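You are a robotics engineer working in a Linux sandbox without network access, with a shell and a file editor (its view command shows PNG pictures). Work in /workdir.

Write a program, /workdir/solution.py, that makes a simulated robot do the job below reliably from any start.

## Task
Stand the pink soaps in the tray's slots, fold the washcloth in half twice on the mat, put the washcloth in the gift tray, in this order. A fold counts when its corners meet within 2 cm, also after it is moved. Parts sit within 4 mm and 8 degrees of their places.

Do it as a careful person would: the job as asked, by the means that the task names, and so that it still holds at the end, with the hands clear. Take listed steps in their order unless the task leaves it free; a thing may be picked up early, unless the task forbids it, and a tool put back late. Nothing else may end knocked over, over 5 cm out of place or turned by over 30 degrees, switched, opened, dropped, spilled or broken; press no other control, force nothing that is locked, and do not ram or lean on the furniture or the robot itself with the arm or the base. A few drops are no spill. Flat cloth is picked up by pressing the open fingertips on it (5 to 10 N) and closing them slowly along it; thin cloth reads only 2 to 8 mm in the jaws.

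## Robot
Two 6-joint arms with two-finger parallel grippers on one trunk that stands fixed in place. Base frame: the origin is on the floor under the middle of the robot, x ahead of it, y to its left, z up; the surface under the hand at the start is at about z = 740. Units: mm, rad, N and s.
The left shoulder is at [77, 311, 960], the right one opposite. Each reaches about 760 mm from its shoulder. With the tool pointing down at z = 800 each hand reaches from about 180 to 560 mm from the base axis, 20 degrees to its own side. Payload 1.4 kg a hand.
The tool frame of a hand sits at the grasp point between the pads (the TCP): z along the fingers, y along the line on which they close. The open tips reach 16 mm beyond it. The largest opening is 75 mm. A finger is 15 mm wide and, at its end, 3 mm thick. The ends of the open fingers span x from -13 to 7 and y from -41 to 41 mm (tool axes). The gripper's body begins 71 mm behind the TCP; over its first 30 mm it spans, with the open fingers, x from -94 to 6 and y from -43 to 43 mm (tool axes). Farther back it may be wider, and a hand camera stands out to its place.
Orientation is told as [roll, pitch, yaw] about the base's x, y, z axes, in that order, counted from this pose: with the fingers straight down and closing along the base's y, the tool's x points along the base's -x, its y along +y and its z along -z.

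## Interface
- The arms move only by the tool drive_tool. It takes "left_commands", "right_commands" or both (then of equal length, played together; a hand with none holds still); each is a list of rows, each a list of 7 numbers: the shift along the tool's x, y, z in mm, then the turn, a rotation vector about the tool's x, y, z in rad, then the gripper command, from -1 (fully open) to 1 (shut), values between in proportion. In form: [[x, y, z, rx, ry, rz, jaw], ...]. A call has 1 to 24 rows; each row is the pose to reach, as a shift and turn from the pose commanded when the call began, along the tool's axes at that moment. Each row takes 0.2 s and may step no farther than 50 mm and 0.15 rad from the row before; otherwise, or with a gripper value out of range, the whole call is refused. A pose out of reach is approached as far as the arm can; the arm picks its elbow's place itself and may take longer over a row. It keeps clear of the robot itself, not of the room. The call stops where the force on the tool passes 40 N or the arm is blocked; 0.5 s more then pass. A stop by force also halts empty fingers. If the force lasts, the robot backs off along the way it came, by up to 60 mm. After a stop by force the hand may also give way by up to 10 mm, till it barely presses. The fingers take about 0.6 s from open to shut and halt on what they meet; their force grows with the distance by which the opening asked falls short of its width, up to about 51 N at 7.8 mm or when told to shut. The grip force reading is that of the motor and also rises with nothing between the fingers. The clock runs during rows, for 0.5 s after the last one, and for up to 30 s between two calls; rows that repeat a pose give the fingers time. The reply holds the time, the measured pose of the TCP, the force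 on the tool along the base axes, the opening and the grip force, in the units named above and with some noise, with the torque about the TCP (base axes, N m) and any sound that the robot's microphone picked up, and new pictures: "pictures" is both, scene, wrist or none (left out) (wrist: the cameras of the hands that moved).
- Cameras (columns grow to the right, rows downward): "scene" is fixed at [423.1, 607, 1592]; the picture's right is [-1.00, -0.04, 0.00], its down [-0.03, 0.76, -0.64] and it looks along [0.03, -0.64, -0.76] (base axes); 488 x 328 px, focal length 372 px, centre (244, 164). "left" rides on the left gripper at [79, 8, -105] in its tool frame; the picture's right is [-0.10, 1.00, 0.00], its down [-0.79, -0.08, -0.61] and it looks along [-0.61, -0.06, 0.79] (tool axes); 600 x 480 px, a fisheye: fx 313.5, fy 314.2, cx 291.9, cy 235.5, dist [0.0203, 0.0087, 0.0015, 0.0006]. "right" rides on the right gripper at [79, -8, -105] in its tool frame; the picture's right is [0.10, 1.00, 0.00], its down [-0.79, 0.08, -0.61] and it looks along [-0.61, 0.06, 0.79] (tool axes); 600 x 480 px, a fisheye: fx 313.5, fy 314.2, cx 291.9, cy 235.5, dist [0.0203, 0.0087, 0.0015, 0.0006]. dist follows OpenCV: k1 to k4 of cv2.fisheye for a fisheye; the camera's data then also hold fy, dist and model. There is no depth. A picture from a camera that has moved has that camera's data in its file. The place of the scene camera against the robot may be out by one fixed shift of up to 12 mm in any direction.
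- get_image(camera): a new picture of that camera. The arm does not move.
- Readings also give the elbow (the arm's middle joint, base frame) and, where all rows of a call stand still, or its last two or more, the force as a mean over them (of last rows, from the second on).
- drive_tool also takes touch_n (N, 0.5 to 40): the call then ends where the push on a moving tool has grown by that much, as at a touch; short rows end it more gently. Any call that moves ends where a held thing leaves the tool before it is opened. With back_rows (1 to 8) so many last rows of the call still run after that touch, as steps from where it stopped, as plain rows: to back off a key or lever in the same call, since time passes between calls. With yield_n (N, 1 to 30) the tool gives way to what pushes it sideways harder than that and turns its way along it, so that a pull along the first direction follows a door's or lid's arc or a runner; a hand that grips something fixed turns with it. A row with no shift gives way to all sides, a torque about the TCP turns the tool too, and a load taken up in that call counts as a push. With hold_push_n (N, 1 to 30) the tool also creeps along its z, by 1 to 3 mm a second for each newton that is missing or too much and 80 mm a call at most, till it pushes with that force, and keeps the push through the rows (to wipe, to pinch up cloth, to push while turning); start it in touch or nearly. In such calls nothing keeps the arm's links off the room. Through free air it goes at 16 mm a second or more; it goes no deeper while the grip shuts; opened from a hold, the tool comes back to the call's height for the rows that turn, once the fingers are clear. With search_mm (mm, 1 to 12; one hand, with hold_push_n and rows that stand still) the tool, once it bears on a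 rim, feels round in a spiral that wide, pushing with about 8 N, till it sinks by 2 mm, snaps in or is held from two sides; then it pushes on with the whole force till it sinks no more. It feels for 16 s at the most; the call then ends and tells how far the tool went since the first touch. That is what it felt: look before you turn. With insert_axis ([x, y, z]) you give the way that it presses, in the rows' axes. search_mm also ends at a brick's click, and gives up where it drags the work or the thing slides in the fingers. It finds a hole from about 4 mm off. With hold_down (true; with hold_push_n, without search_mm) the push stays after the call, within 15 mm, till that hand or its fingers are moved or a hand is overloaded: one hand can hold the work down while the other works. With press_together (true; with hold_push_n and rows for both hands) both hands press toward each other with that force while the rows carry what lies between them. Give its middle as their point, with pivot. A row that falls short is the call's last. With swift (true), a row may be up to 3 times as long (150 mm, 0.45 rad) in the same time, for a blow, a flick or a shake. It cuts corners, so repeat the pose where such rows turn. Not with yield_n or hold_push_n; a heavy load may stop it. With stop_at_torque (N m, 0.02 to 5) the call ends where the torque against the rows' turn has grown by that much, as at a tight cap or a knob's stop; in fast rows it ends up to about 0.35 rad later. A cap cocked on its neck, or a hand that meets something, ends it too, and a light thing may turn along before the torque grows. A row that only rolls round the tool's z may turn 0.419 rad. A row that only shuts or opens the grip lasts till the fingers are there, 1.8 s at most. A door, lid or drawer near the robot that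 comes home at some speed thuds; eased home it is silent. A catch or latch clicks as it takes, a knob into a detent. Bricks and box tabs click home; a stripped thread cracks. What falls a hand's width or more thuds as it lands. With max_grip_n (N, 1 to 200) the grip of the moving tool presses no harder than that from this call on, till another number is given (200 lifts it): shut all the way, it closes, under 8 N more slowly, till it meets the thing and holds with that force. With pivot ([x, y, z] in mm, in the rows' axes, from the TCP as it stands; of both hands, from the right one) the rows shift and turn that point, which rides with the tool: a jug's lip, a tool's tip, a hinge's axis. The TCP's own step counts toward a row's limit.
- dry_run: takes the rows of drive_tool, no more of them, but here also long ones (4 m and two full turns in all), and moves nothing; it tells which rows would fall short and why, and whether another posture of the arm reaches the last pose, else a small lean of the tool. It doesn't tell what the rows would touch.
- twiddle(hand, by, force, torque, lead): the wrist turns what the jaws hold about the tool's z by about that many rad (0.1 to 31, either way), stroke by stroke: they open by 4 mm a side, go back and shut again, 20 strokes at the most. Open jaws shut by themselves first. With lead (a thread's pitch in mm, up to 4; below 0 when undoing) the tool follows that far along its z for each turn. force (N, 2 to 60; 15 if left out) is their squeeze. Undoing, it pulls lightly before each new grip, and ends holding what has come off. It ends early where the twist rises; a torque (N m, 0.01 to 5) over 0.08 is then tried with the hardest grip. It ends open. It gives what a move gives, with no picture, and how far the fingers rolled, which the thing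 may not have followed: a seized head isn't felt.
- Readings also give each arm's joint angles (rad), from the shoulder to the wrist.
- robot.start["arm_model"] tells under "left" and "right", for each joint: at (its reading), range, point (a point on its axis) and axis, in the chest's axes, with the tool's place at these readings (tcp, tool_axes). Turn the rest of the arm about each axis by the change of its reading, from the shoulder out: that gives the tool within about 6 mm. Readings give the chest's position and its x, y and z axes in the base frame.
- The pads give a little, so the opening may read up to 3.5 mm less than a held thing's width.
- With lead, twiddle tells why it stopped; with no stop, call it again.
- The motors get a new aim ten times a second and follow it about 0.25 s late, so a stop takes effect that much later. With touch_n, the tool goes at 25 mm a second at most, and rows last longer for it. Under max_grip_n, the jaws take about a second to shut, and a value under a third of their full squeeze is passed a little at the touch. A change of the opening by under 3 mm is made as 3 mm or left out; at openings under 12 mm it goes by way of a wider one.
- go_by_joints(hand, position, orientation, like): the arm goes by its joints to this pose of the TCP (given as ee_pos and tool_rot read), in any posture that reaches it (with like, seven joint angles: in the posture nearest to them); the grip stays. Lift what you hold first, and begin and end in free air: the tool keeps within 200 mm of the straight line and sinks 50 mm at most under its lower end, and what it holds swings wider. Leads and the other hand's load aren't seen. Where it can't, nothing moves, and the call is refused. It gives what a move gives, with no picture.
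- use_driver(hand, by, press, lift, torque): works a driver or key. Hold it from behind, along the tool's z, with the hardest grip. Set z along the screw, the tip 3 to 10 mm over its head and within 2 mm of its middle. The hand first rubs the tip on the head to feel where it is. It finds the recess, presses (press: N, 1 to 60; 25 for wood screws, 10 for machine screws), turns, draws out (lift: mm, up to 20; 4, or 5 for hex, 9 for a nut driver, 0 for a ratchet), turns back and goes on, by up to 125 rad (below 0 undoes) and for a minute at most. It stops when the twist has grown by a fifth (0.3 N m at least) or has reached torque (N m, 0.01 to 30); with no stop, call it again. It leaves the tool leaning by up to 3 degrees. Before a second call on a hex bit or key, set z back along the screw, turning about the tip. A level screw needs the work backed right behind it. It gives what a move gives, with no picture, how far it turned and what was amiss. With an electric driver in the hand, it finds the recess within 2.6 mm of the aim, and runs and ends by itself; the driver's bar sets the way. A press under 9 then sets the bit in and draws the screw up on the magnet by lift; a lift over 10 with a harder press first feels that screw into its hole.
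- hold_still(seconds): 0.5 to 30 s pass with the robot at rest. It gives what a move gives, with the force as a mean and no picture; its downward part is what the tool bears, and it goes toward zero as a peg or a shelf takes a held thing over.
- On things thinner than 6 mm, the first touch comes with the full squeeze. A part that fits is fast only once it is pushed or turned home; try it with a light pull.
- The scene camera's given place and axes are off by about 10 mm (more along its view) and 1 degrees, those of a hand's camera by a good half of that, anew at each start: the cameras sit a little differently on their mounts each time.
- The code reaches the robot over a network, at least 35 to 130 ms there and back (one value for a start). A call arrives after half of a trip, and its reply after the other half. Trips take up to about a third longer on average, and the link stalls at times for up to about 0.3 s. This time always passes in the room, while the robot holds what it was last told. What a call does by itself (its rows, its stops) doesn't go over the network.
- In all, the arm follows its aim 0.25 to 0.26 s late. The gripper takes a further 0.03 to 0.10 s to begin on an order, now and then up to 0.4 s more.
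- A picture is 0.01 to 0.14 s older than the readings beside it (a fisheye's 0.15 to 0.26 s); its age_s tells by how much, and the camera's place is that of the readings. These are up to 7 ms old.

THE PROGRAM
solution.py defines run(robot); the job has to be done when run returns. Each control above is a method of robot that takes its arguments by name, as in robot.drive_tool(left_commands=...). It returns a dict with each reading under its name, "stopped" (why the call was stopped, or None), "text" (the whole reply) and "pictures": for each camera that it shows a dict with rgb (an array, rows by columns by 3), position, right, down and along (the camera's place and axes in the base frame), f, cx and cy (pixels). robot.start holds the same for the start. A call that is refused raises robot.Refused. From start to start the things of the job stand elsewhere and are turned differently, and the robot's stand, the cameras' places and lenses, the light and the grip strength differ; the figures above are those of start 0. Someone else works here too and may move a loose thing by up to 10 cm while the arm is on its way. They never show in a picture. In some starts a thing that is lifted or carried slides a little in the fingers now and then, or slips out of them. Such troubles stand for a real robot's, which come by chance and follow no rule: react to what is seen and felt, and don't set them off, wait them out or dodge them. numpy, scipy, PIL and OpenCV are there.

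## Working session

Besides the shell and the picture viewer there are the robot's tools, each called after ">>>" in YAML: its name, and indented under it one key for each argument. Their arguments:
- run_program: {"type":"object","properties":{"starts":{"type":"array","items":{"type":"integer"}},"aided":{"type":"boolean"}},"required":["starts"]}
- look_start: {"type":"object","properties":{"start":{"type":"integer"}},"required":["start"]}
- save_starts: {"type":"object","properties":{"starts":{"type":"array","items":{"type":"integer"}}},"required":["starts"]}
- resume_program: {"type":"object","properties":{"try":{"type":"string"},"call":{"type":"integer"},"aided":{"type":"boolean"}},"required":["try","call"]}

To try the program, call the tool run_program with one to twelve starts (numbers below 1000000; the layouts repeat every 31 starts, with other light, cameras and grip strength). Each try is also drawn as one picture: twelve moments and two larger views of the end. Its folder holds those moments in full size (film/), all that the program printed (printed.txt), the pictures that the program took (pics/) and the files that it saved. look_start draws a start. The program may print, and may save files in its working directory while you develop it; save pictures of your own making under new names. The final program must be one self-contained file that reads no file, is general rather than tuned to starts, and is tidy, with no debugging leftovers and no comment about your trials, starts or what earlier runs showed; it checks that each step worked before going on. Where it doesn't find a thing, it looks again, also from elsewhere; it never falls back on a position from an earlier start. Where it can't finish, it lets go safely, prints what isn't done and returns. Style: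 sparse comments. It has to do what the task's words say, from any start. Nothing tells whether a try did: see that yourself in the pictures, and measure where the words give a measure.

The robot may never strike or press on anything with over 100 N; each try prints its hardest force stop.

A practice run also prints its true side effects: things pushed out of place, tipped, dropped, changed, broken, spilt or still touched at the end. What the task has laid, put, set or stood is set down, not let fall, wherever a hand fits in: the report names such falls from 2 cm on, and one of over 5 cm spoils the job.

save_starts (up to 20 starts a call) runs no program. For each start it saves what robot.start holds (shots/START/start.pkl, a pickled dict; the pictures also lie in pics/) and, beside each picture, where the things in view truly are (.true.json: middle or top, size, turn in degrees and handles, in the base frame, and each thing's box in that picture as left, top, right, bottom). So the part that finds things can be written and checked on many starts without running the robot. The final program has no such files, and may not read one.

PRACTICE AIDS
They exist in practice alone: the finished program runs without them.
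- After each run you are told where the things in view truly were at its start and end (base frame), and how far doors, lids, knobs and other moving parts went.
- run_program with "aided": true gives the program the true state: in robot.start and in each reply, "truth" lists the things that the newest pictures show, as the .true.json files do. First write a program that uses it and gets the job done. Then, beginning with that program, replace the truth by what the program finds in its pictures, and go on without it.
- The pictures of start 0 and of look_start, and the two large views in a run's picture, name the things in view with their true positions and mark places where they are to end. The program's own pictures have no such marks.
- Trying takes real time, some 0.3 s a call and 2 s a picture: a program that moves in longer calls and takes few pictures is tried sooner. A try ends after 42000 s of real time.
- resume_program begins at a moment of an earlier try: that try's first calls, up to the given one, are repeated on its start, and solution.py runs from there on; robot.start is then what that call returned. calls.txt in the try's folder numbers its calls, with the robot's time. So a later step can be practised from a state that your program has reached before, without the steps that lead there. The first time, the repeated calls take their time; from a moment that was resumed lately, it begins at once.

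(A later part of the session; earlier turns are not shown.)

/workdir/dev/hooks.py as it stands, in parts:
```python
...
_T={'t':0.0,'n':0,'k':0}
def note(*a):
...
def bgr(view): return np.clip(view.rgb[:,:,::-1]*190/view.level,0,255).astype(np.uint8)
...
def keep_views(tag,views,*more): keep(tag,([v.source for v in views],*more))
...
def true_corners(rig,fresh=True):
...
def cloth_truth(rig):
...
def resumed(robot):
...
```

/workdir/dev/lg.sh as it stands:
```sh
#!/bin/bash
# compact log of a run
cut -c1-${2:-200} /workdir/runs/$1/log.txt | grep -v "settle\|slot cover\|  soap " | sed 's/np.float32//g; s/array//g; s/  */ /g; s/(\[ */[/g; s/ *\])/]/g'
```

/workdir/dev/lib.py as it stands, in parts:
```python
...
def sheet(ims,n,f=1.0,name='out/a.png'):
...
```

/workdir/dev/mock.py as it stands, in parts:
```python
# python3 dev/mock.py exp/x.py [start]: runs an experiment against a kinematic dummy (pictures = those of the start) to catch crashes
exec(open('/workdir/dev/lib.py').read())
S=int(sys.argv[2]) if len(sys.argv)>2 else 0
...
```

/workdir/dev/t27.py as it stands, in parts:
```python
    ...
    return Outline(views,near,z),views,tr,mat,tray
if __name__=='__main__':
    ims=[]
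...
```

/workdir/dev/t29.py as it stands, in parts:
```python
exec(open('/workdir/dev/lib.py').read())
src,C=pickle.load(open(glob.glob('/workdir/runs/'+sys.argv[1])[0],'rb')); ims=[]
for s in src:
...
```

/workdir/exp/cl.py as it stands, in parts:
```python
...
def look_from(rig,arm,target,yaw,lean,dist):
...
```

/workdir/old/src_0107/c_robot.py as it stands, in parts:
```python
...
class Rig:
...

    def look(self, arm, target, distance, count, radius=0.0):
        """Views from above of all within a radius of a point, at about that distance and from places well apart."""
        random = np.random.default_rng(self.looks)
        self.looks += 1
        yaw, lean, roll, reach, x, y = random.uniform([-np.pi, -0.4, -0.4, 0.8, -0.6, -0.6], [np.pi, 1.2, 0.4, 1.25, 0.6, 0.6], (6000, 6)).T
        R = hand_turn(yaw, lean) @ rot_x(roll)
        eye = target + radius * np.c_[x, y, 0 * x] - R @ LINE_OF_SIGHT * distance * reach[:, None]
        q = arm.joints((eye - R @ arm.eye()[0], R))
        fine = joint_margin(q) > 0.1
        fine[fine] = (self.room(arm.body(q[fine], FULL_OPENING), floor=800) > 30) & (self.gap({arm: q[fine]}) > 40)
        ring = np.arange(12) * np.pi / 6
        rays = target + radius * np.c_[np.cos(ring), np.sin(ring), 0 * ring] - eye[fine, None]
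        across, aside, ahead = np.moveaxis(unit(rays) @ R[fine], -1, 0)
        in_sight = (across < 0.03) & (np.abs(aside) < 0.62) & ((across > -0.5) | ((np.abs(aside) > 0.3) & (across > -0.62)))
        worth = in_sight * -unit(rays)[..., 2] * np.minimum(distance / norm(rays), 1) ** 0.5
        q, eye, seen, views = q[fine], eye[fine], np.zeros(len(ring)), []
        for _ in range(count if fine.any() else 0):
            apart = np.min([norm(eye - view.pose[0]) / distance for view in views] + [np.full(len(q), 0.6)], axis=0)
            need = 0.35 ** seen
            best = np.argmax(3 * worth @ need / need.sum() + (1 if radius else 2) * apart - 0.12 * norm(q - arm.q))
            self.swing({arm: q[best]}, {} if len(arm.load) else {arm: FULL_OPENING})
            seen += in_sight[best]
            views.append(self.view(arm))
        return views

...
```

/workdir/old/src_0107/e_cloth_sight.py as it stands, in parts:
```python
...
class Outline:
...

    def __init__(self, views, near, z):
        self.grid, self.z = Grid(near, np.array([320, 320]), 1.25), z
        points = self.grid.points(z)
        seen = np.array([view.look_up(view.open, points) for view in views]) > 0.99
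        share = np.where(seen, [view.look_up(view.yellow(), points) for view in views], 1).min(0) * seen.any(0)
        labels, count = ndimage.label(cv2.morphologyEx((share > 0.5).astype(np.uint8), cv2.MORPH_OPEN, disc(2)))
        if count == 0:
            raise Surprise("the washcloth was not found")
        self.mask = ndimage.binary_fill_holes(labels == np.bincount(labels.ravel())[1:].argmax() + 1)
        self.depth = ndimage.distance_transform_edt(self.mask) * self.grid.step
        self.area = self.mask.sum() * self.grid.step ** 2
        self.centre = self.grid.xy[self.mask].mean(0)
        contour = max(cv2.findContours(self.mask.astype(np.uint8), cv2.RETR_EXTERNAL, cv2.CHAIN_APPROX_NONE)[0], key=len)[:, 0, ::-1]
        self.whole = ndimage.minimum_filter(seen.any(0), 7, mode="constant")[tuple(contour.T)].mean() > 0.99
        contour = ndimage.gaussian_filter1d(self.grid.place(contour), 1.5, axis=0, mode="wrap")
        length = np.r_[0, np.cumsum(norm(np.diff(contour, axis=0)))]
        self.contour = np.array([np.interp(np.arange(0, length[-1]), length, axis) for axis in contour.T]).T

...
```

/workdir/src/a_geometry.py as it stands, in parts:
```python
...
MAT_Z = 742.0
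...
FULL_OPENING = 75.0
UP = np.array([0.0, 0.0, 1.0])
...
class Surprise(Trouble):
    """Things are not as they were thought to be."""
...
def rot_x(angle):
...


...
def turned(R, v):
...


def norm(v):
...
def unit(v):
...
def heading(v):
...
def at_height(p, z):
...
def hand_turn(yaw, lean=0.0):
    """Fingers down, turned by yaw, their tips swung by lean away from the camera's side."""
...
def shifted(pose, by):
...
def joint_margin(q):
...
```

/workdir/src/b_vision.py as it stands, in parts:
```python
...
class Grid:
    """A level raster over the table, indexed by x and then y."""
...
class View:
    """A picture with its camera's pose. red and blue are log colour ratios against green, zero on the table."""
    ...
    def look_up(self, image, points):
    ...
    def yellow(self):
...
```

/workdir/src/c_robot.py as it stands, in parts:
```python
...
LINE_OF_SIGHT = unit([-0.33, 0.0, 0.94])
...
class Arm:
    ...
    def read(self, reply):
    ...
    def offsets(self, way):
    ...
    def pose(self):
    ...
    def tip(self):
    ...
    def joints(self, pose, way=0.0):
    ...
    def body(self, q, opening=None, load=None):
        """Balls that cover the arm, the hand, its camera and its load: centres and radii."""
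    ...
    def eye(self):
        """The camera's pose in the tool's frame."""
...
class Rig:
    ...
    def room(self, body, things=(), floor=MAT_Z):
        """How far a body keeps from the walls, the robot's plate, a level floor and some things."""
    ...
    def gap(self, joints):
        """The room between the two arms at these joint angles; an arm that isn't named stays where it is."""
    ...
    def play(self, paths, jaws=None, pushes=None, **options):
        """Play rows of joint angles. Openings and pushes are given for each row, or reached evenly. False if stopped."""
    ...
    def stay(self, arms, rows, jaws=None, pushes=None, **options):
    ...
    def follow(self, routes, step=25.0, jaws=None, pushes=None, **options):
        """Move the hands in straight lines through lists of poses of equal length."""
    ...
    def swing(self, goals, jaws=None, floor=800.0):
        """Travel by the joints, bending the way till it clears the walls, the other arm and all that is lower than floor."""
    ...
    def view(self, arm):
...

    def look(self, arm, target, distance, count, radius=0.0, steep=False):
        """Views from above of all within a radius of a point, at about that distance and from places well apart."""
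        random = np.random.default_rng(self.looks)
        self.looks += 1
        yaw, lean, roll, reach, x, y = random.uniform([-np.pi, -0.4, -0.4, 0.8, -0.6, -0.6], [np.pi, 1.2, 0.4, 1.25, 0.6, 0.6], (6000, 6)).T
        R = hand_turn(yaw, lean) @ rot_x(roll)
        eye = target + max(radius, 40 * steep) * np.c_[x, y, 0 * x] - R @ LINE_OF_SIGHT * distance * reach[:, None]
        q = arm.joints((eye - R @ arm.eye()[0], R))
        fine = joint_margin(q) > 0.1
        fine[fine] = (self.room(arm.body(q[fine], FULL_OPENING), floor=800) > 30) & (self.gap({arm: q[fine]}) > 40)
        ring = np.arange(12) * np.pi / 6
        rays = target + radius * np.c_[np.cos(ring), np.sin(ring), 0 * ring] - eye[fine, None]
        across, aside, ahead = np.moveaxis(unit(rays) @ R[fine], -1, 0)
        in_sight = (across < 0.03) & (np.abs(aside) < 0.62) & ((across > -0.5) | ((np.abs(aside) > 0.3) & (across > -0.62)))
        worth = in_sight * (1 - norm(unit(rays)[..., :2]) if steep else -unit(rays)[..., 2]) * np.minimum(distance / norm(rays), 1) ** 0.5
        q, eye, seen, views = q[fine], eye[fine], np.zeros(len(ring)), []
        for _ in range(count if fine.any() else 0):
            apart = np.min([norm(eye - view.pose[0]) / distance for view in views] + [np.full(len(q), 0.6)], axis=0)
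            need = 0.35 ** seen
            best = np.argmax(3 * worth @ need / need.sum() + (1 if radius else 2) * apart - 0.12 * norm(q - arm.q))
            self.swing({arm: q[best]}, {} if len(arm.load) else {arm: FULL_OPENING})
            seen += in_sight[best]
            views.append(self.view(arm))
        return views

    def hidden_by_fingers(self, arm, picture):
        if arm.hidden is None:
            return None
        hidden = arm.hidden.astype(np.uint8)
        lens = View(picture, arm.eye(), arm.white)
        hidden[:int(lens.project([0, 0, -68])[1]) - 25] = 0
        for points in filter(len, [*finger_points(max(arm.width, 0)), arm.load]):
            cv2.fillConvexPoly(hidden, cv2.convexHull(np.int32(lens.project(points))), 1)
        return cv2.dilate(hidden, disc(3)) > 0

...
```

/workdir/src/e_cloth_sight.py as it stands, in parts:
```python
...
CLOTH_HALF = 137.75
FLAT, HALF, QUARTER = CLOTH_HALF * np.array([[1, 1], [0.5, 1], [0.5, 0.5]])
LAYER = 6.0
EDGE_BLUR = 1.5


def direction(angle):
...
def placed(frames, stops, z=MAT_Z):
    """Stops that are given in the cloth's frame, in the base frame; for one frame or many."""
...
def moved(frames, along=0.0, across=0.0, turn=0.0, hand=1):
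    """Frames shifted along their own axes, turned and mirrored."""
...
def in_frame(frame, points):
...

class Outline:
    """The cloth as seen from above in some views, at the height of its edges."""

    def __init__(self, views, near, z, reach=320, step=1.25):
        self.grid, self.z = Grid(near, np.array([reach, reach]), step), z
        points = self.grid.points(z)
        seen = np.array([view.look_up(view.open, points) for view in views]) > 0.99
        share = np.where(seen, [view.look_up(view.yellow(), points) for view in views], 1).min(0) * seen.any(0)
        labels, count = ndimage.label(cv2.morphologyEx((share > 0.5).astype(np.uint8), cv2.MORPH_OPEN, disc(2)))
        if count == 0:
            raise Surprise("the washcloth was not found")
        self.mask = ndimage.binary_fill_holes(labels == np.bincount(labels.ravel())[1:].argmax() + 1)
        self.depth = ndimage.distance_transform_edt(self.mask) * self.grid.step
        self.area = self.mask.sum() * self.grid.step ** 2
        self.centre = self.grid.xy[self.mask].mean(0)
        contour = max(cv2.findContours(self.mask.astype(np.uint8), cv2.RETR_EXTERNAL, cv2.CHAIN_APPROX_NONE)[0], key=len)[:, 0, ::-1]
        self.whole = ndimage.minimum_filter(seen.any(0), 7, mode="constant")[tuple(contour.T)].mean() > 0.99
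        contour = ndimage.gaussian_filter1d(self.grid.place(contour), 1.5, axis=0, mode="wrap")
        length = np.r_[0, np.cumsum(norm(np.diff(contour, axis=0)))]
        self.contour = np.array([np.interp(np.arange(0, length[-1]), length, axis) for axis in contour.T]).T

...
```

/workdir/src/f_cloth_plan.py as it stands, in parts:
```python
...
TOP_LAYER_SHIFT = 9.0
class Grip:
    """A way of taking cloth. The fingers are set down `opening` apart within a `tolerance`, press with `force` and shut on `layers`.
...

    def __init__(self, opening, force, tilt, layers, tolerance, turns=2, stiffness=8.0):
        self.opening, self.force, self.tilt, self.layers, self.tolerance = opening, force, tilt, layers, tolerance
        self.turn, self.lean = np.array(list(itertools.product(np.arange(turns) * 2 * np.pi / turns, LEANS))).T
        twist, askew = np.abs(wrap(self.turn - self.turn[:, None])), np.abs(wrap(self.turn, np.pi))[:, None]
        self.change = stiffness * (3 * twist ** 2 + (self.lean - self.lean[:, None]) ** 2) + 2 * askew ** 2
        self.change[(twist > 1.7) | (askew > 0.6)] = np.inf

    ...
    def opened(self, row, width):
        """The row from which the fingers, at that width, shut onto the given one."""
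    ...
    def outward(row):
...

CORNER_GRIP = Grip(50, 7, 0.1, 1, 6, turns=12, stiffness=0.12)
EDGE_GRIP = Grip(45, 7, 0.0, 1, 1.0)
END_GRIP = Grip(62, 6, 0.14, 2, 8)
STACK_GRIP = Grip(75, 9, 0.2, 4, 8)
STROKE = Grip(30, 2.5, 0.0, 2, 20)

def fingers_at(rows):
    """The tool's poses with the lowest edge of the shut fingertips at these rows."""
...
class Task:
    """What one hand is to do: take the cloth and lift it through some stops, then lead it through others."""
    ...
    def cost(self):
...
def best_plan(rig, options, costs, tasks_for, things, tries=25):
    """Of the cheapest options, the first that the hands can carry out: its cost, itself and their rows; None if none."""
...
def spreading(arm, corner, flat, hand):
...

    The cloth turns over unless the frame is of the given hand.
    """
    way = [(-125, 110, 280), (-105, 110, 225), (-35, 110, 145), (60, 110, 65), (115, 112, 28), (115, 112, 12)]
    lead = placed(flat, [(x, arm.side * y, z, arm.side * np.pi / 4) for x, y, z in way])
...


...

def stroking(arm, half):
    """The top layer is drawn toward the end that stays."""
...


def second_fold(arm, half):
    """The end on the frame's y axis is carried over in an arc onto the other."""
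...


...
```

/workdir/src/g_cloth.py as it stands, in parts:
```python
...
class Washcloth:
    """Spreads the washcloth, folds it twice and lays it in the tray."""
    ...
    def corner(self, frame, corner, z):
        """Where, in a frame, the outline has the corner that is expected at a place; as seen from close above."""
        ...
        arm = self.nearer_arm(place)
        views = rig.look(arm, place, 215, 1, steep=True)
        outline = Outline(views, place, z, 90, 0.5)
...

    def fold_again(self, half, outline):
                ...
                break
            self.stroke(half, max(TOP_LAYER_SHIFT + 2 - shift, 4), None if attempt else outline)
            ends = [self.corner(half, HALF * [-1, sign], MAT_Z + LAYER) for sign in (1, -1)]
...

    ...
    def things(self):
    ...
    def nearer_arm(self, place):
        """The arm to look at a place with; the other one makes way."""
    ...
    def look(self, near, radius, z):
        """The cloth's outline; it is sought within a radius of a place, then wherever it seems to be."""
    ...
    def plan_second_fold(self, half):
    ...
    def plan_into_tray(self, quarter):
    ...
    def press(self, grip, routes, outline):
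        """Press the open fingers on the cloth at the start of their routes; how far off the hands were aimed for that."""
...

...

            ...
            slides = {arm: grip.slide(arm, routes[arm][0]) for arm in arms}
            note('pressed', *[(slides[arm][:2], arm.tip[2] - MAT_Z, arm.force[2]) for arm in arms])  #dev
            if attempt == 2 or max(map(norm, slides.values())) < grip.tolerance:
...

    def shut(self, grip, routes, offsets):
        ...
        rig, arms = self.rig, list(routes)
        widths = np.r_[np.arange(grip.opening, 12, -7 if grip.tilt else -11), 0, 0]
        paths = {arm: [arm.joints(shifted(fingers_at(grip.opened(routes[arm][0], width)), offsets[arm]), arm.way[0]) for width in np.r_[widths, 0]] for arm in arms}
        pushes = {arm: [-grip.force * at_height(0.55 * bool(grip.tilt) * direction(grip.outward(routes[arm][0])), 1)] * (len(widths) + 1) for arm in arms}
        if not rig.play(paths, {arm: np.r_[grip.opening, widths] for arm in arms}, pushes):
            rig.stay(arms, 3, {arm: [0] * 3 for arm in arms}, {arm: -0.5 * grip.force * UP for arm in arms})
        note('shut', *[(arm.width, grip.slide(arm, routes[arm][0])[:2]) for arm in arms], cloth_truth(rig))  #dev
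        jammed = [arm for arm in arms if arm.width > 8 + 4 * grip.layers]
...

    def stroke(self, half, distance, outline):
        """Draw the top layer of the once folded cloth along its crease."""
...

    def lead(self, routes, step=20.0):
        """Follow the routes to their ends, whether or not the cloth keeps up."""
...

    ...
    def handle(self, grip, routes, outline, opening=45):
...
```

View /workdir/out/a.png

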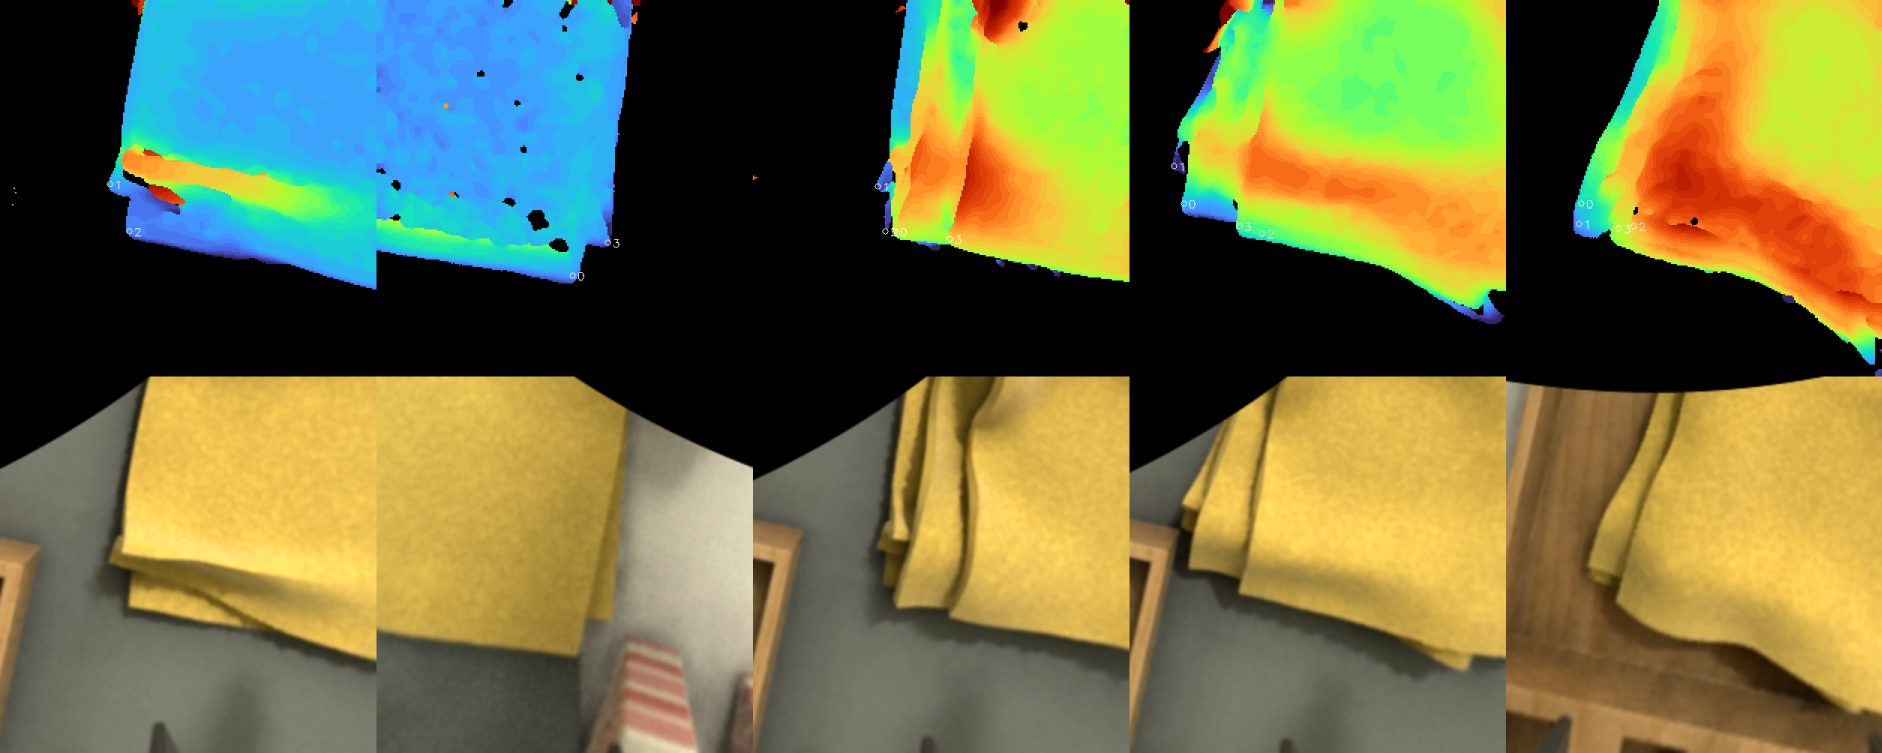

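```bash
cd /workdir && python3 - <<'EOF'
p='src/c_robot.py'; s=open(p).read()
s=s.replace("def look(self, arm, target, distance, count, radius=0.0, steep=False):","def look(self, arm, target, distance, count, radius=0.0):")
s=s.replace("(1 - norm(unit(rays)[..., :2]) if steep else -unit(rays)[..., 2])","-unit(rays)[..., 2]").replace("max(radius, 40 * steep)","radius")
s=s.replace('''    def hidden_by_fingers(self''','''    def look_from(self, arm, target, side, floor=785.0):
        """A close view of a point, as nearly from a given side as the arm allows."""
        random = np.random.default_rng(0)
        yaw, lean, roll, distance, x, y = random.uniform([-np.pi, -0.8, -0.7, 150, -0.18, -0.35], [np.pi, 1.2, 0.7, 280, 0.18, 0.35], (30000, 6)).T
        R = hand_turn(yaw, lean) @ rot_x(roll)
        back = -turned(R, unit(LINE_OF_SIGHT + np.c_[x, y, 0 * x]))
        costs = norm(back - side) + distance / 700
        some = np.argsort(costs)[:2500]
        q = arm.joints((target + back[some] * distance[some, None] - R[some] @ arm.eye()[0], R[some]))
        fine = joint_margin(q) > 0.08
        fine[fine] = (self.room(arm.body(q[fine], FULL_OPENING), floor=floor) > 25) & (self.gap({arm: q[fine]}) > 40)
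        if not fine.any():
            raise Surprise("the %s hand can't get a close view" % arm.name)
        self.swing({arm: q[fine][np.argmin(costs[some][fine] + 0.04 * norm(q[fine] - arm.q))]}, {arm: FULL_OPENING}, floor)
        return self.view(arm)

    def hidden_by_fingers(self''')
open(p,'w').write(s)

p='src/g_cloth.py'; s=open(p).read()
s=s.replace("views = rig.look(arm, place, 215, 1, steep=True)","views = [rig.look_from(arm, place, UP)]")
a=s.index("    def stroke(self, half"); b=s.index("    def lead(self, routes")
s=s[:a]+'''    def stroke(self, frame, start, shift, z):
        """Draw the top layer along with the fingertips, from a place in a frame."""
        rig = self.rig
        closings = heading(shift) + np.arange(4) * np.pi / 4
        stops = np.array([placed(frame, [[*(start + share * unit(shift) * 20), 0, closing] for share in (0, 1)], z - 4) for closing in closings])
        tasks = [Task(arm, STROKE, own[:1], own[1:]) for arm in rig.arms for own in stops]
        plan = best_plan(rig, tasks, [task.cost() for task in tasks], lambda task: [task], self.things())
        if plan is None:
            raise Surprise("the folded washcloth is out of reach")
        arm, routes = plan[1].arm, plan[2]
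        self.press(STROKE, routes, None)
        goal = arm.tip + norm(shift) * unit(routes[arm][1, :3] - routes[arm][0, :3])
        for _ in range(4):
            if norm((goal - arm.tip)[:2]) > 1.5:
                rig.follow({arm: [shifted(arm.target, at_height(goal - arm.tip, 0))]}, 6)
        note('stroked', start, shift, 'short', in_frame(frame, goal[:2]) - in_frame(frame, arm.tip[:2]), 'z', arm.tip[2] - MAT_Z, arm.force, cloth_truth(rig))  #dev
        rig.follow({arm: [shifted(arm.pose, 70 * UP)]}, 15, pushes={arm: np.zeros(3)})

'''+s[b:]
s=s.replace("self.stroke(half, max(TOP_LAYER_SHIFT + 2 - shift, 4), None if attempt else outline)","self.stroke(half, np.array([20, -85]), np.array([0, -max(TOP_LAYER_SHIFT + 2 - shift, 4)]), MAT_Z + 2 * LAYER)")
s=s.replace('''        widths = np.r_[np.arange(grip.opening, 12, -7 if grip.tilt else -11), 0, 0]
        paths = {arm: [arm.joints(shifted(fingers_at(grip.opened(routes[arm][0], width)), offsets[arm]), arm.way[0]) for width in np.r_[widths, 0]] for arm in arms}
        pushes = {arm: [-grip.force * at_height(0.55 * bool(grip.tilt) * direction(grip.outward(routes[arm][0])), 1)] * (len(widths) + 1) for arm in arms}
        if not rig.play(paths, {arm: np.r_[grip.opening, widths] for arm in arms}, pushes):
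            rig.stay(arms, 3, {arm: [0] * 3 for arm in arms}, {arm: -0.5 * grip.force * UP for arm in arms})
''','''        width = grip.opening
        for _ in range(4):
            widths = np.r_[width, np.arange(width, 12, -7.0), 0, 0]
            paths = {arm: [arm.joints(shifted(fingers_at(grip.opened(routes[arm][0], w)), offsets[arm]), arm.way[0]) for w in np.r_[width, widths[2:], 0]] for arm in arms}
            pushes = {arm: [-grip.force * at_height(grip.bracing * direction(grip.outward(routes[arm][0])), 1)] * len(widths) for arm in arms}
            if rig.play(paths, {arm: widths for arm in arms}, pushes):
                break
            note('  widths', *[arm.width for arm in arms])  #dev
            width = min(arm.width for arm in arms)
''')
s=s.replace("note('pressed', *[(slides[arm][:2], arm.tip[2] - MAT_Z, arm.force[2]) for arm in arms])","note('pressed', *[np.r_[slides[arm][:2], arm.tip[2] - MAT_Z, arm.force[2]].round(1) for arm in arms])")
open(p,'w').write(s)

p='src/f_cloth_plan.py'; s=open(p).read()
s=s.replace("tolerance, turns=2, stiffness=8.0):","tolerance, bracing=0.0, turns=2, stiffness=8.0):").replace("        self.turn, self.lean = np.array","        self.bracing = bracing\n        self.turn, self.lean = np.array")
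s=s.replace("CORNER_GRIP = Grip(50, 7, 0.1, 1, 6, turns","CORNER_GRIP = Grip(50, 7, 0.1, 1, 6, 0.3, turns").replace("END_GRIP = Grip(62, 6, 0.14, 2, 8)","END_GRIP = Grip(62, 6, 0.14, 2, 8, 0.35)").replace("STROKE = Grip(30, 2.5, 0.0, 2, 20)","STROKE = Grip(30, 3, 0.0, 2, 20)")
a=s.index("def stroking"); b=s.index("def second_fold"); s=s[:a]+s[b:]
s=s.replace("(60, 110, 65), (115, 112, 28), (115, 112, 12)]","(60, 116, 65), (115, 124, 28), (115, 124, 12)]")
open(p,'w').write(s)
EOF
cat >> dev/hooks.py <<'EOF'
def collect(w,frame,corner,z,tag):
    rig=w.rig; place=placed(frame,[[*corner,0,0]],z)[0,:3]; arm=w.nearer_arm(place); views=[]; got=[]
    for u,v in ((0,0),(0.29,0.29),(0,1.0),(0.71,0.71),(1.2,0)):
        d=placed(frame,[[u*np.sign(corner[0]),v*np.sign(corner[1]),1,0]],0)[0,:3]-at_height(frame,0)
        views.append(rig.look_from(arm,place,unit(d))); e=views[-1].pose[0]
        got.append(np.r_[(in_frame(frame,e[:2])-corner)*np.sign(corner)/(e[2]-z),norm(e-place)/100].round(1).tolist())
    keep_views('rim_'+tag,views,frame,corner,z,true_corners(rig)); note('collected',tag,got)
def local_corners(rig,frame): return in_frame(frame,true_corners(rig)[:,:2])
EOF
grep -n "drive\|get_image" runs/047_start0/calls.txt | sed -n 298,304p | cut -c1-100
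cat > exp/e28.py <<'EOF'
def run(robot):
    rig,w=resumed(robot); half=np.array([488.1,48.41,-0.03,1.]); _T['frame']=half; Z=MAT_Z+2*LAYER
    def errors():
        C=local_corners(rig,half); l,r=C[0]-C[1],C[3]-C[2]; note('ERR l',l,'r',r); return l,r
    def both(tag):
        for sign in (1,-1): collect(w,half,HALF*[-1,sign],MAT_Z+8,tag)
    both('half')
    for k in range(2):
        l,r=errors(); want=np.array([0,-9.])-r
        if norm(want)>3: w.stroke(half,np.array([-35,-95]),want+2*unit(want),Z)
        l,r=errors(); want=np.array([-l[0],0])
        if norm(want)>3: w.stroke(half,np.array([-25,90]),want+2*unit(want),Z)
    errors(); both('half')
    C=local_corners(rig,half); half=moved(half,(C[1,0]+C[2,0])/2+66,(C[1,1]+C[2,1])/2,-(C[1,0]-C[2,0])/275); _T['frame']=half; note('FOLD 2',cloth_truth(rig))
    plan=w.plan_second_fold(half); w.handle(END_GRIP,plan[2],None,40)
    quarter=moved(half,across=-CLOTH_HALF/2); _T['frame']=quarter; note('QUARTER',cloth_truth(rig))
    collect(w,quarter,-QUARTER,MAT_Z+14,'quarter')
    plan=w.plan_into_tray(quarter); w.handle(STACK_GRIP,plan[2],None,50); _T['frame']=plan[1]; note('IN TRAY',cloth_truth(rig))
    collect(w,plan[1],-QUARTER,MAT_Z+18,'tray')
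EOF
python3 dev/build.py exp/e28.py; python3 - <<'EOF'
import re
s=open('/workdir/exp/e28.py').read()
open('/tmp/m.py','w').write("true_corners=lambda rig,fresh=True: np.array([[429,190,752],[419,181,744],[429,-96,745],[415,-85,757.]])\n_sh=Washcloth.shut\n"+s)
EOF
python3 dev/mock.py /tmp/m.py 0
```

```text
298:298 516.3 s drive_tool
299:299 516.3 s get_image
300:300 519.6 s drive_tool
301:301 519.6 s get_image
302:302 519.9 s get_image
303:303 520.0 s get_image
304:304 523.9 s drive_tool
ok 5.843220949172974 sim s 192.0
```

>>> resume_program:
  try: "047_start0"
  call: 302
  aided: true

```text
start 0: the program ran to its end; ended at 721 s after 136 calls; force stops 0; side effects: none; picture: runs/048_start0/film.png
truly, at the start (base frame, mm): gift tray middle [533.0, -296.0, 756.0], turned -12.0 degrees; guest soap middle [344.0, 283.0, 767.0], turned -115.0 degrees; guest soap middle [536.0, 206.0, 767.0], turned -7.0 degrees; guest soap middle [369.0, 190.0, 767.0], turned -35.0 degrees; guest soap middle [522.0, 152.0, 767.0], turned 161.0 degrees; washcloth middle [441.0, -27.0, 760.0], its own corners [[454.0, -25.0, 745.0], [529.0, -109.0, 745.0], [321.0, -20.0, 745.0], [446.0, 112.0, 746.0]], 40% lying open; mat top [488.0, -40.0, 742.0], turned -90.0 degrees; gift tray top [500.0, -289.0, 746.0], turned -12.0 degrees; brown mailer right front ear middle [369.0, 433.0, 741.0], turned to -0.0 degrees (shut 90.0, open 0.0); brown mailer front wall middle [368.0, 540.0, 741.0], turned to 0.0 degrees (shut 90.0, open 0.0); brown mailer right outer wall middle [447.0, 424.0, 741.0], turned to -0.0 degrees (shut 90.0, open 0.0); brown mailer right wall top middle [447.0, 393.0, 741.0], turned to -0.0 degrees (shut 90.0, open 0.0); brown mailer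 middle [447.0, 540.0, 741.0], turned -90.0 degrees; brown mailer right inner wall middle [447.0, 363.0, 741.0], turned to -0.0 degrees (shut 90.0, open 0.0); brown mailer left front ear middle [369.0, 647.0, 741.0], turned to -0.0 degrees (shut 90.0, open 0.0); banded soap bar middle [448.0, 270.0, 755.0], turned -4.0 degrees
truly, at the end (base frame, mm): gift tray middle [531.0, -296.0, 756.0], turned -12.0 degrees; guest soap middle [638.0, -243.0, 774.0], turned 167.0 degrees; guest soap middle [617.0, -340.0, 773.0], turned 167.0 degrees; guest soap middle [606.0, -389.0, 772.0], turned 167.0 degrees; guest soap middle [628.0, -292.0, 773.0], turned -13.0 degrees; washcloth middle [492.0, -285.0, 761.0], its own corners [[420.0, -343.0, 760.0], [419.0, -325.0, 766.0], [426.0, -343.0, 749.0], [418.0, -334.0, 754.0]], 25% lying open; mat top [488.0, -40.0, 742.0], turned -90.0 degrees; gift tray top [498.0, -288.0, 746.0], turned -12.0 degrees; brown mailer right wall top middle [447.0, 393.0, 741.0], turned to -0.0 degrees (shut 90.0, open 0.0); brown mailer right inner wall middle [447.0, 363.0, 741.0], turned to -0.0 degrees (shut 90.0, open 0.0); brown mailer right outer wall middle [447.0, 424.0, 741.0], turned to -0.0 degrees (shut 90.0, open 0.0); banded soap bar middle [448.0, 270.0, 755.0], turned -4.0 degrees; brown mailer middle [447.0, 540.0, 741.0], turned -90.0 degrees; brown mailer right back ear middle [525.0, 433.0, 741.0], turned to 0.0 degrees (shut 90.0, open 0.0); brown mailer back wall middle [526.0, 540.0, 741.0], turned to -0.0 degrees (shut 90.0, open 0.0); brown mailer right lid wing middle [604.0, 443.0, 741.0], turned to 0.0 degrees (shut 90.0, open 0.0)
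truly, parts that move: brown mailer right front ear turns from 90 (shut) to 0 (open) degrees: -0 at the start, -0 to -0 on the way, -0 at the end; brown mailer front wall turns from 90 (shut) to 0 (open) degrees: 0 at the start, 0 to 0 on the way, 0 at the end; brown mailer right outer wall turns from 90 (shut) to 0 (open) degrees: -0 at the start, -0 to -0 on the way, -0 at the end; brown mailer right wall top turns from 90 (shut) to 0 (open) degrees: -0 at the start, -0 to -0 on the way, -0 at the end; brown mailer right inner wall turns from 90 (shut) to 0 (open) degrees: -0 at the start, -0 to -0 on the way, -0 at the end; brown mailer left front ear turns from 90 (shut) to 0 (open) degrees: -0 at the start, -0 to -0 on the way, -0 at the end; brown mailer right back ear turns from 90 (shut) to 0 (open) degrees: 0 at the start, 0 to 0 on the way, 0 at the end; brown mailer right lid wing turns from 90 (shut) to 0 (open) degrees: 0 at the start, 0 to 0 on the way, 0 at the end
```

```bash
cd /workdir && dev/lg.sh 048_start0 | grep -v "flat?\|^.*look\| plan\|pressed"
```

```text
[15 540s] collected half [[0.0, 0.0, 2.1], [0.3, 0.3, 2.0], [0.1, 1.1, 1.9], [0.7, 0.7, 2.0], [1.2, 0.0, 1.8]]
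[27 560s] collected half [[0.0, -0.0, 2.0], [0.3, 0.3, 1.9], [-0.0, 1.0, 2.1], [0.7, 0.7, 2.3], [1.3, -0.0, 1.9]]
[28 560s] ERR l [9.73 9.3 ] r [-13.35 11.6 ]
[37 573s] stroked [-35 -95] [ 14.44 -22.28] short [0.84 1.24] z 5.85 [-8.8 -4.5 3.4] C (-72,123,10) (-70,133,2) (-58,-145,4) (-61,-150,17) span 283
[39 575s] ERR l [ -1.7 -10.06] r [-3.85 -5.12]
[40 575s] ERR l [ -1.7 -10.06] r [-3.85 -5.12]
[48 584s] stroked [-35 -95] [ 5.26 -5.3 ] short [0.75 1.29] z 5.78 [-5.8 -0.5 2.7] C (-74,120,10) (-70,133,2) (-58,-145,4) (-59,-152,16) span 285
[50 586s] ERR l [ -3.61 -13.11] r [-0.73 -9.03]
[60 603s] stroked [-25 90] [5.61 0. ] short [ 2.21 -0.94] z 5.25 [-7.9 2. 4. ] C (-72,121,11) (-68,134,2) (-58,-145,4) (-59,-154,13) span 288
[62 605s] ERR l [ -3.61 -13.11] r [-0.73 -9.03]
[73 619s] collected half [[0.0, 0.0, 2.1], [0.3, 0.3, 2.0], [0.1, 1.1, 1.9], [0.6, 0.7, 2.0], [1.2, 0.0, 1.8]]
[85 639s] collected half [[0.0, -0.0, 2.1], [0.3, 0.3, 1.9], [-0.0, 1.0, 2.1], [0.7, 0.7, 2.3], [1.3, -0.0, 1.9]]
[87 639s] FOLD 2 C (-70,129,11) (-66,142,2) (-66,-137,4) (-67,-146,13) span 288
[94 657s] shut (8.0, [-4.84, 3.24]) C (-59,124,21) (-48,129,5) (-66,-137,4) (-69,-139,14) span 269
[97 661s] led (8.0, [-1.46, 3.58, 3.06]) C (-60,-63,41) (-48,-57,26) (-66,-137,3) (-69,-139,14) span 84
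[100 665s] QUARTER C (-67,-76,18) (-67,-63,22) (-66,-68,3) (-69,-70,10) span 13
[112 685s] collected quarter [[0.0, -0.0, 2.1], [0.3, 0.3, 1.9], [0.0, 1.0, 2.1], [0.6, 0.7, 1.8], [1.2, 0.1, 1.9]]
[118 695s] shut (11.5, [2.97, -11.5]) C (-50,-54,33) (-49,-23,65) (-52,-38,21) (-55,-47,27) span 31
[122 703s] led (11.1, [1.86, 1.78, 8.97]) C (-55,-306,43) (-58,-270,75) (-50,-308,27) (-57,-305,37) span 39
[125 706s] IN TRAY C (-64,-69,18) (-69,-51,24) (-58,-67,7) (-68,-60,12) span 19
[136 721s] collected tray [[0.1, -0.0, 2.0], [0.3, 0.3, 2.2], [-0.1, 0.8, 1.7], [0.7, 0.7, 1.9], [1.2, 0.0, 2.1]]
```

```bash
cd /workdir
cat > dev/t37.py <<'EOF'
exec(open('/workdir/dev/lib.py').read())
def load(f):
    src,frame,corner,z,C=pickle.load(open(f,'rb')); views=[View(*s) for s in src]
    own=moved(frame,*corner); sg=np.sign(corner); L=np.c_[(in_frame(frame,C[:,:2])-corner)*sg,C[:,2]-MAT_Z]
    return views,own,sg,z,L[norm(L[:,:2])<70]
def patch(own,sg,z,lo=-60,hi=25,step=0.33):
    t=np.arange(lo,hi,step); U,V=np.meshgrid(t,t,indexing='ij')
    return placed(own,np.c_[U.ravel()*sg[0],V.ravel()*sg[1],0*U.ravel(),0*U.ravel()],z)[:,:3].reshape(len(t),len(t),3)
if __name__=='__main__':
    ims=[]
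    for f in sum([sorted(glob.glob('/workdir/runs/'+a)) for a in sys.argv[1:]],[]):
        views,own,sg,z,L=load(f); P=patch(own,sg,z)
        for v in views:
            im=np.ascontiguousarray(v.look_up(bgr(v),P)); e=np.r_[in_frame(own,v.pose[0][:2])*sg,v.pose[0][2]-MAT_Z]
            for c in L:
                p=e+(c-e)*(z-MAT_Z-e[2])/(c[2]-e[2]); cv2.circle(im,(int((p[1]+60)/.33),int((p[0]+60)/.33)),2,(0,0,255),-1)
            ims.append(im)
    sheet(ims,5)
EOF
python3 dev/t37.py '048_start0/k*rim*'
```

```text
(no output)
```

View /workdir/out/a.png

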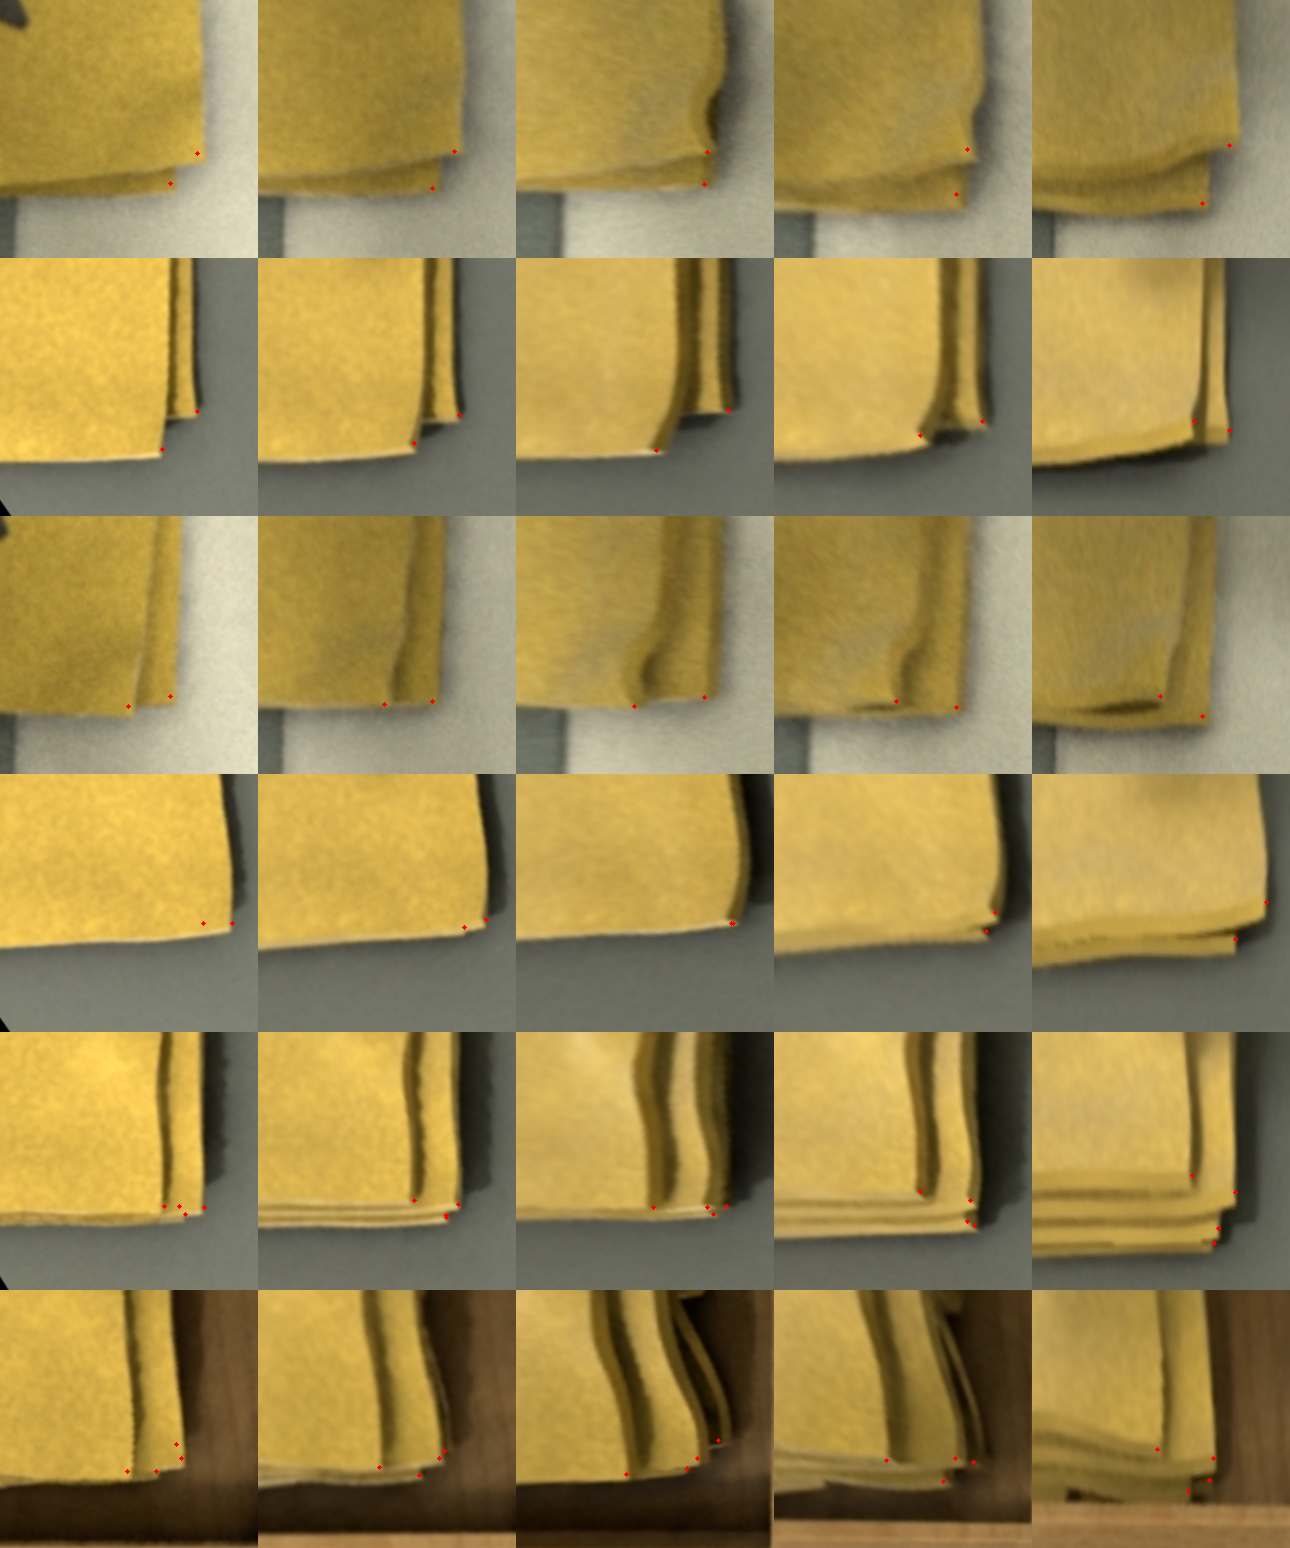

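```bash
cd /workdir && cat > dev/t38.py <<'EOF'
exec(open('/workdir/dev/t37.py').read().split("if __name__")[0])
def responses(view,corner,out,along,z):
    d,t=np.arange(-46,6,0.25),np.arange(12,60,0.5); slopes=np.linspace(-0.2,0.2,21)
    P=corner+(d[None,:,None]+slopes[:,None,None]*(t-12))[...,None]*out+t[:,None]*along
    P=np.concatenate([P,np.full(P.shape[:-1]+(1,),z)],-1)
    L=view.look_up(np.log(view.grey+2),P); O=view.look_up(view.open,P)>0.9
    fine=ndimage.gaussian_filter1d(L,2.0,axis=1,order=1)*4; coarse=ndimage.median_filter(fine.reshape(len(slopes),len(d),4,-1).mean(-1),(1,33,1))
    R=(fine*ndimage.minimum_filter1d(O,13,axis=1)).reshape(len(slopes),len(d),4,-1).mean(-1)-coarse
    R=np.median(R,-1)
    return d,slopes,R
if __name__=='__main__':
    ims=[]
    for f in sum([sorted(glob.glob('/workdir/runs/'+a)) for a in sys.argv[1:]],[]):
        views,own,sg,z,L=load(f); v=views[0]; ax=[placed(own,[[sg[0],0,0,0],[0,sg[1],0,0]])[i,:2]-own[:2] for i in (0,1)]
        o=Outline([v],own[:2],z,90,0.5); top=L[L[:,2].argmax()]
        for k in (0,1):
            d,sl,R=responses(v,own[:2]+ax[1-k]*min(0,top[1-k]),ax[k],-ax[1-k],z); r=np.abs(R).max(0)
            im=np.full((150,416,3),255,np.uint8); cv2.polylines(im,[np.int32(np.c_[np.arange(len(d))*2,149-np.minimum(r,0.1)*1400])],False,(0,0,0))
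            for y in (0.01,0.02,0.03): cv2.line(im,(0,int(149-y*1400)),(416,int(149-y*1400)),(220,220,220))
            for c in L: cv2.line(im,(int((c[k]+46)*8),0),(int((c[k]+46)*8),30),(0,0,255) if c[2]==top[2] else (255,0,0),2)
            ims.append(im)
    sheet(ims,4)
EOF
python3 dev/t38.py '048_start0/k*rim*'
```

```text
(no output)
```

View /workdir/out/a.png

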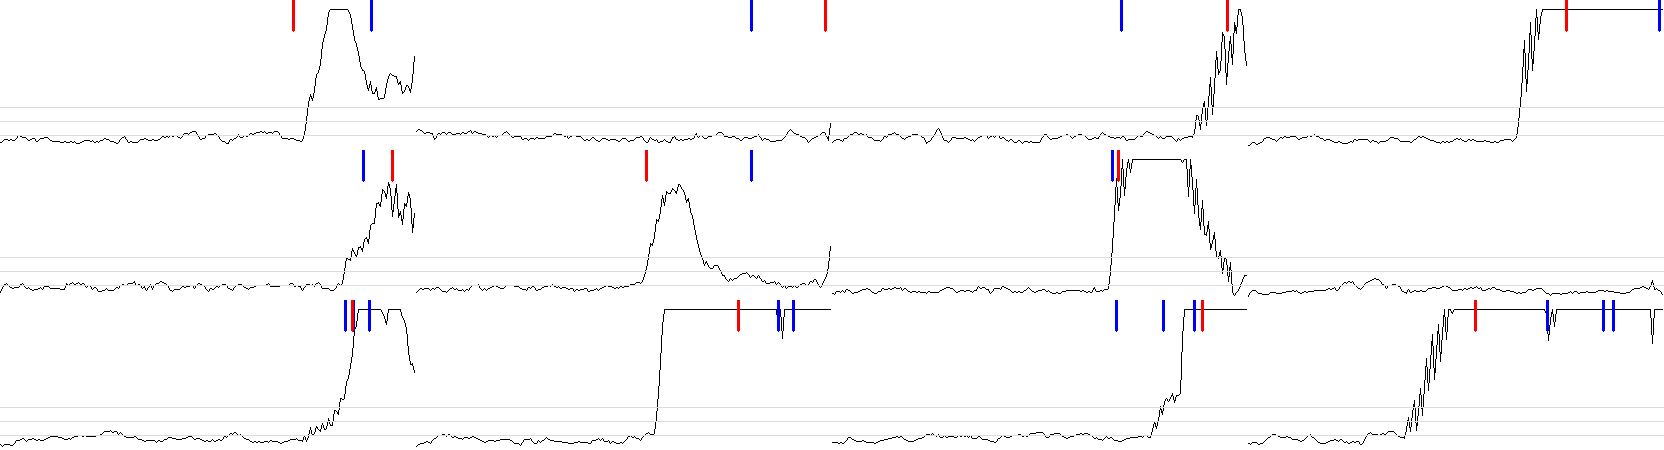

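```bash
cd /workdir && python3 - <<'EOF'
p='src/e_cloth_sight.py'; s=open(p).read()
s=s.replace("EDGE_BLUR = 1.5\n","")
s=s.replace('''    def __init__(self, views, near, z, reach=320, step=1.25):
        self.grid, self.z = Grid(near, np.array([reach, reach]), step), z''','''    def __init__(self, views, near, z):
        self.grid, self.z = Grid(near, np.array([320, 320]), 1.25), z''')
s=s.replace('''class Outline:''','''def edges_across(view, points):
    """For strips of points that run out of the cloth: the index at which its top layer ends, and at which all of it does."""
    seen = ndimage.minimum_filter1d(view.look_up(view.open, points).min(-1) > 0.9, 13)
    cloth = view.look_up(view.yellow(), points).mean(-1) > 0.5
    slope = ndimage.gaussian_filter1d(view.look_up(np.log(view.grey + 2), points).mean(-1), 2.0, order=1)
    sharp = np.abs(slope - ndimage.median_filter(slope, (1, 41))) * seen
    least = max(0.007, 7 * np.median(sharp))
    found = []
    for sharpness, inside, visible in zip(sharp, cloth, seen):
        outer = np.argmax(~inside & visible)
        rims = np.nonzero((sharpness > least) & (sharpness == ndimage.maximum_filter1d(sharpness, 9)))[0]
        if outer > 20 and visible[outer - 20:outer].all():
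            found.append((min([*rims, outer - 4]), outer - 4))
    if len(found) < len(points) / 2:
        raise Surprise("a corner of the washcloth can't be made out")
    return np.median(found, axis=0)


def corner_layers(view, frame, corner, z):
    """From a view straight down on a corner of the cloth: where in the frame its top layer ends, and where all layers do."""
    out, across = np.sign(corner), np.arange(-48, 30, 0.25)
    top, outer = np.array(corner, float), np.array(corner, float)
    for first in (28, 10):
        along = first + np.arange(0, 35, 5)[:, None, None] + np.arange(0, 10, 0.5)
        for k in (0, 1):
            strips = np.broadcast_arrays(corner[k] + out[k] * across[:, None], top[1 - k] - out[1 - k] * along)[::1 - 2 * k]
            points = placed(frame, np.stack([*strips, 0 * strips[0], 0 * strips[0]], -1).reshape(-1, 4), z)[:, :3]
            top[k], outer[k] = corner[k] + out[k] * (across[0] + 0.25 * edges_across(view, points.reshape(*strips[0].shape, 3)) - 1.0)
    return top, outer


class Outline:''')
open(p,'w').write(s)
EOF
cat > dev/t39.py <<'EOF'
exec(open('/workdir/dev/lib.py').read())
for f in sum([sorted(glob.glob('/workdir/runs/'+a)) for a in sys.argv[1:]],[]):
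    src,frame,corner,z,C=pickle.load(open(f,'rb')); v=View(*src[0]); sg=np.sign(corner)
    L=np.c_[(in_frame(frame,C[:,:2])-corner)*sg,C[:,2]-MAT_Z]; L=L[norm(L[:,:2])<70]
    try: top,outer=[(x-corner)*sg for x in corner_layers(v,frame,corner,z)]
    except Surprise as e: print(f[14:],e); continue
    T=L[L[:,2].argmax(),:2]; O=L[:,:2].max(0)
    print(f[14:-4],'top err',(top-T).round(1),'outer err',(outer-O).round(1),'ledge',(outer-top).round(1),'true',(O-T).round(1))
EOF
python3 dev/t39.py '047_start0/k*corner*' '048_start0/k*rim*'
```

```text
047_start0/k003_corner top err [ 6.7 -2. ] outer err [ 6.7 -2. ] ledge [0. 0.] true [0. 0.]
047_start0/k004_corner top err [ 4.3 -1. ] outer err [ 4.3 -0.8] ledge [0.  0.2] true [0. 0.]
047_start0/k007_corner top err [ 6.1 -0.7] outer err [ 1.6 -0.7] ledge [5.2 0. ] true [9.7 0. ]
047_start0/k008_corner top err [2.5 1.5] outer err [ 2.5 -1.9] ledge [0.  8.2] true [ 0.  11.6]
047_start0/k009_corner top err [ 6.4 -0.4] outer err [ 2.1 -0.4] ledge [5.5 0. ] true [9.7 0. ]
047_start0/k010_corner top err [0.5 0.9] outer err [ 0.5 -3.2] ledge [0.  7.5] true [ 0.  11.6]
048_start0/k001_rim_half top err [ 5.8 -0.5] outer err [ 2.3 -0.5] ledge [6.2 0. ] true [9.7 0. ]
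048_start0/k002_rim_half top err [1.3 0.7] outer err [ 1.3 -2.9] ledge [0. 8.] true [ 0.  11.6]
048_start0/k003_rim_half top err [0.5 4.2] outer err [0.7 0.8] ledge [0.2 9.8] true [ 0.  13.1]
048_start0/k004_rim_half top err [ 3.  -1.9] outer err [ 3.  -1.4] ledge [0.  0.5] true [0. 0.]
048_start0/k005_rim_quarter top err [ 0.6 -2.8] outer err [ 1.1 -1.5] ledge [ 2.5 14.2] true [ 2.1 13. ]
048_start0/k006_rim_tray top err [2.4 0.1] outer err [ 2.9 -2. ] ledge [ 0.5 15.2] true [ 0.  17.4]
```

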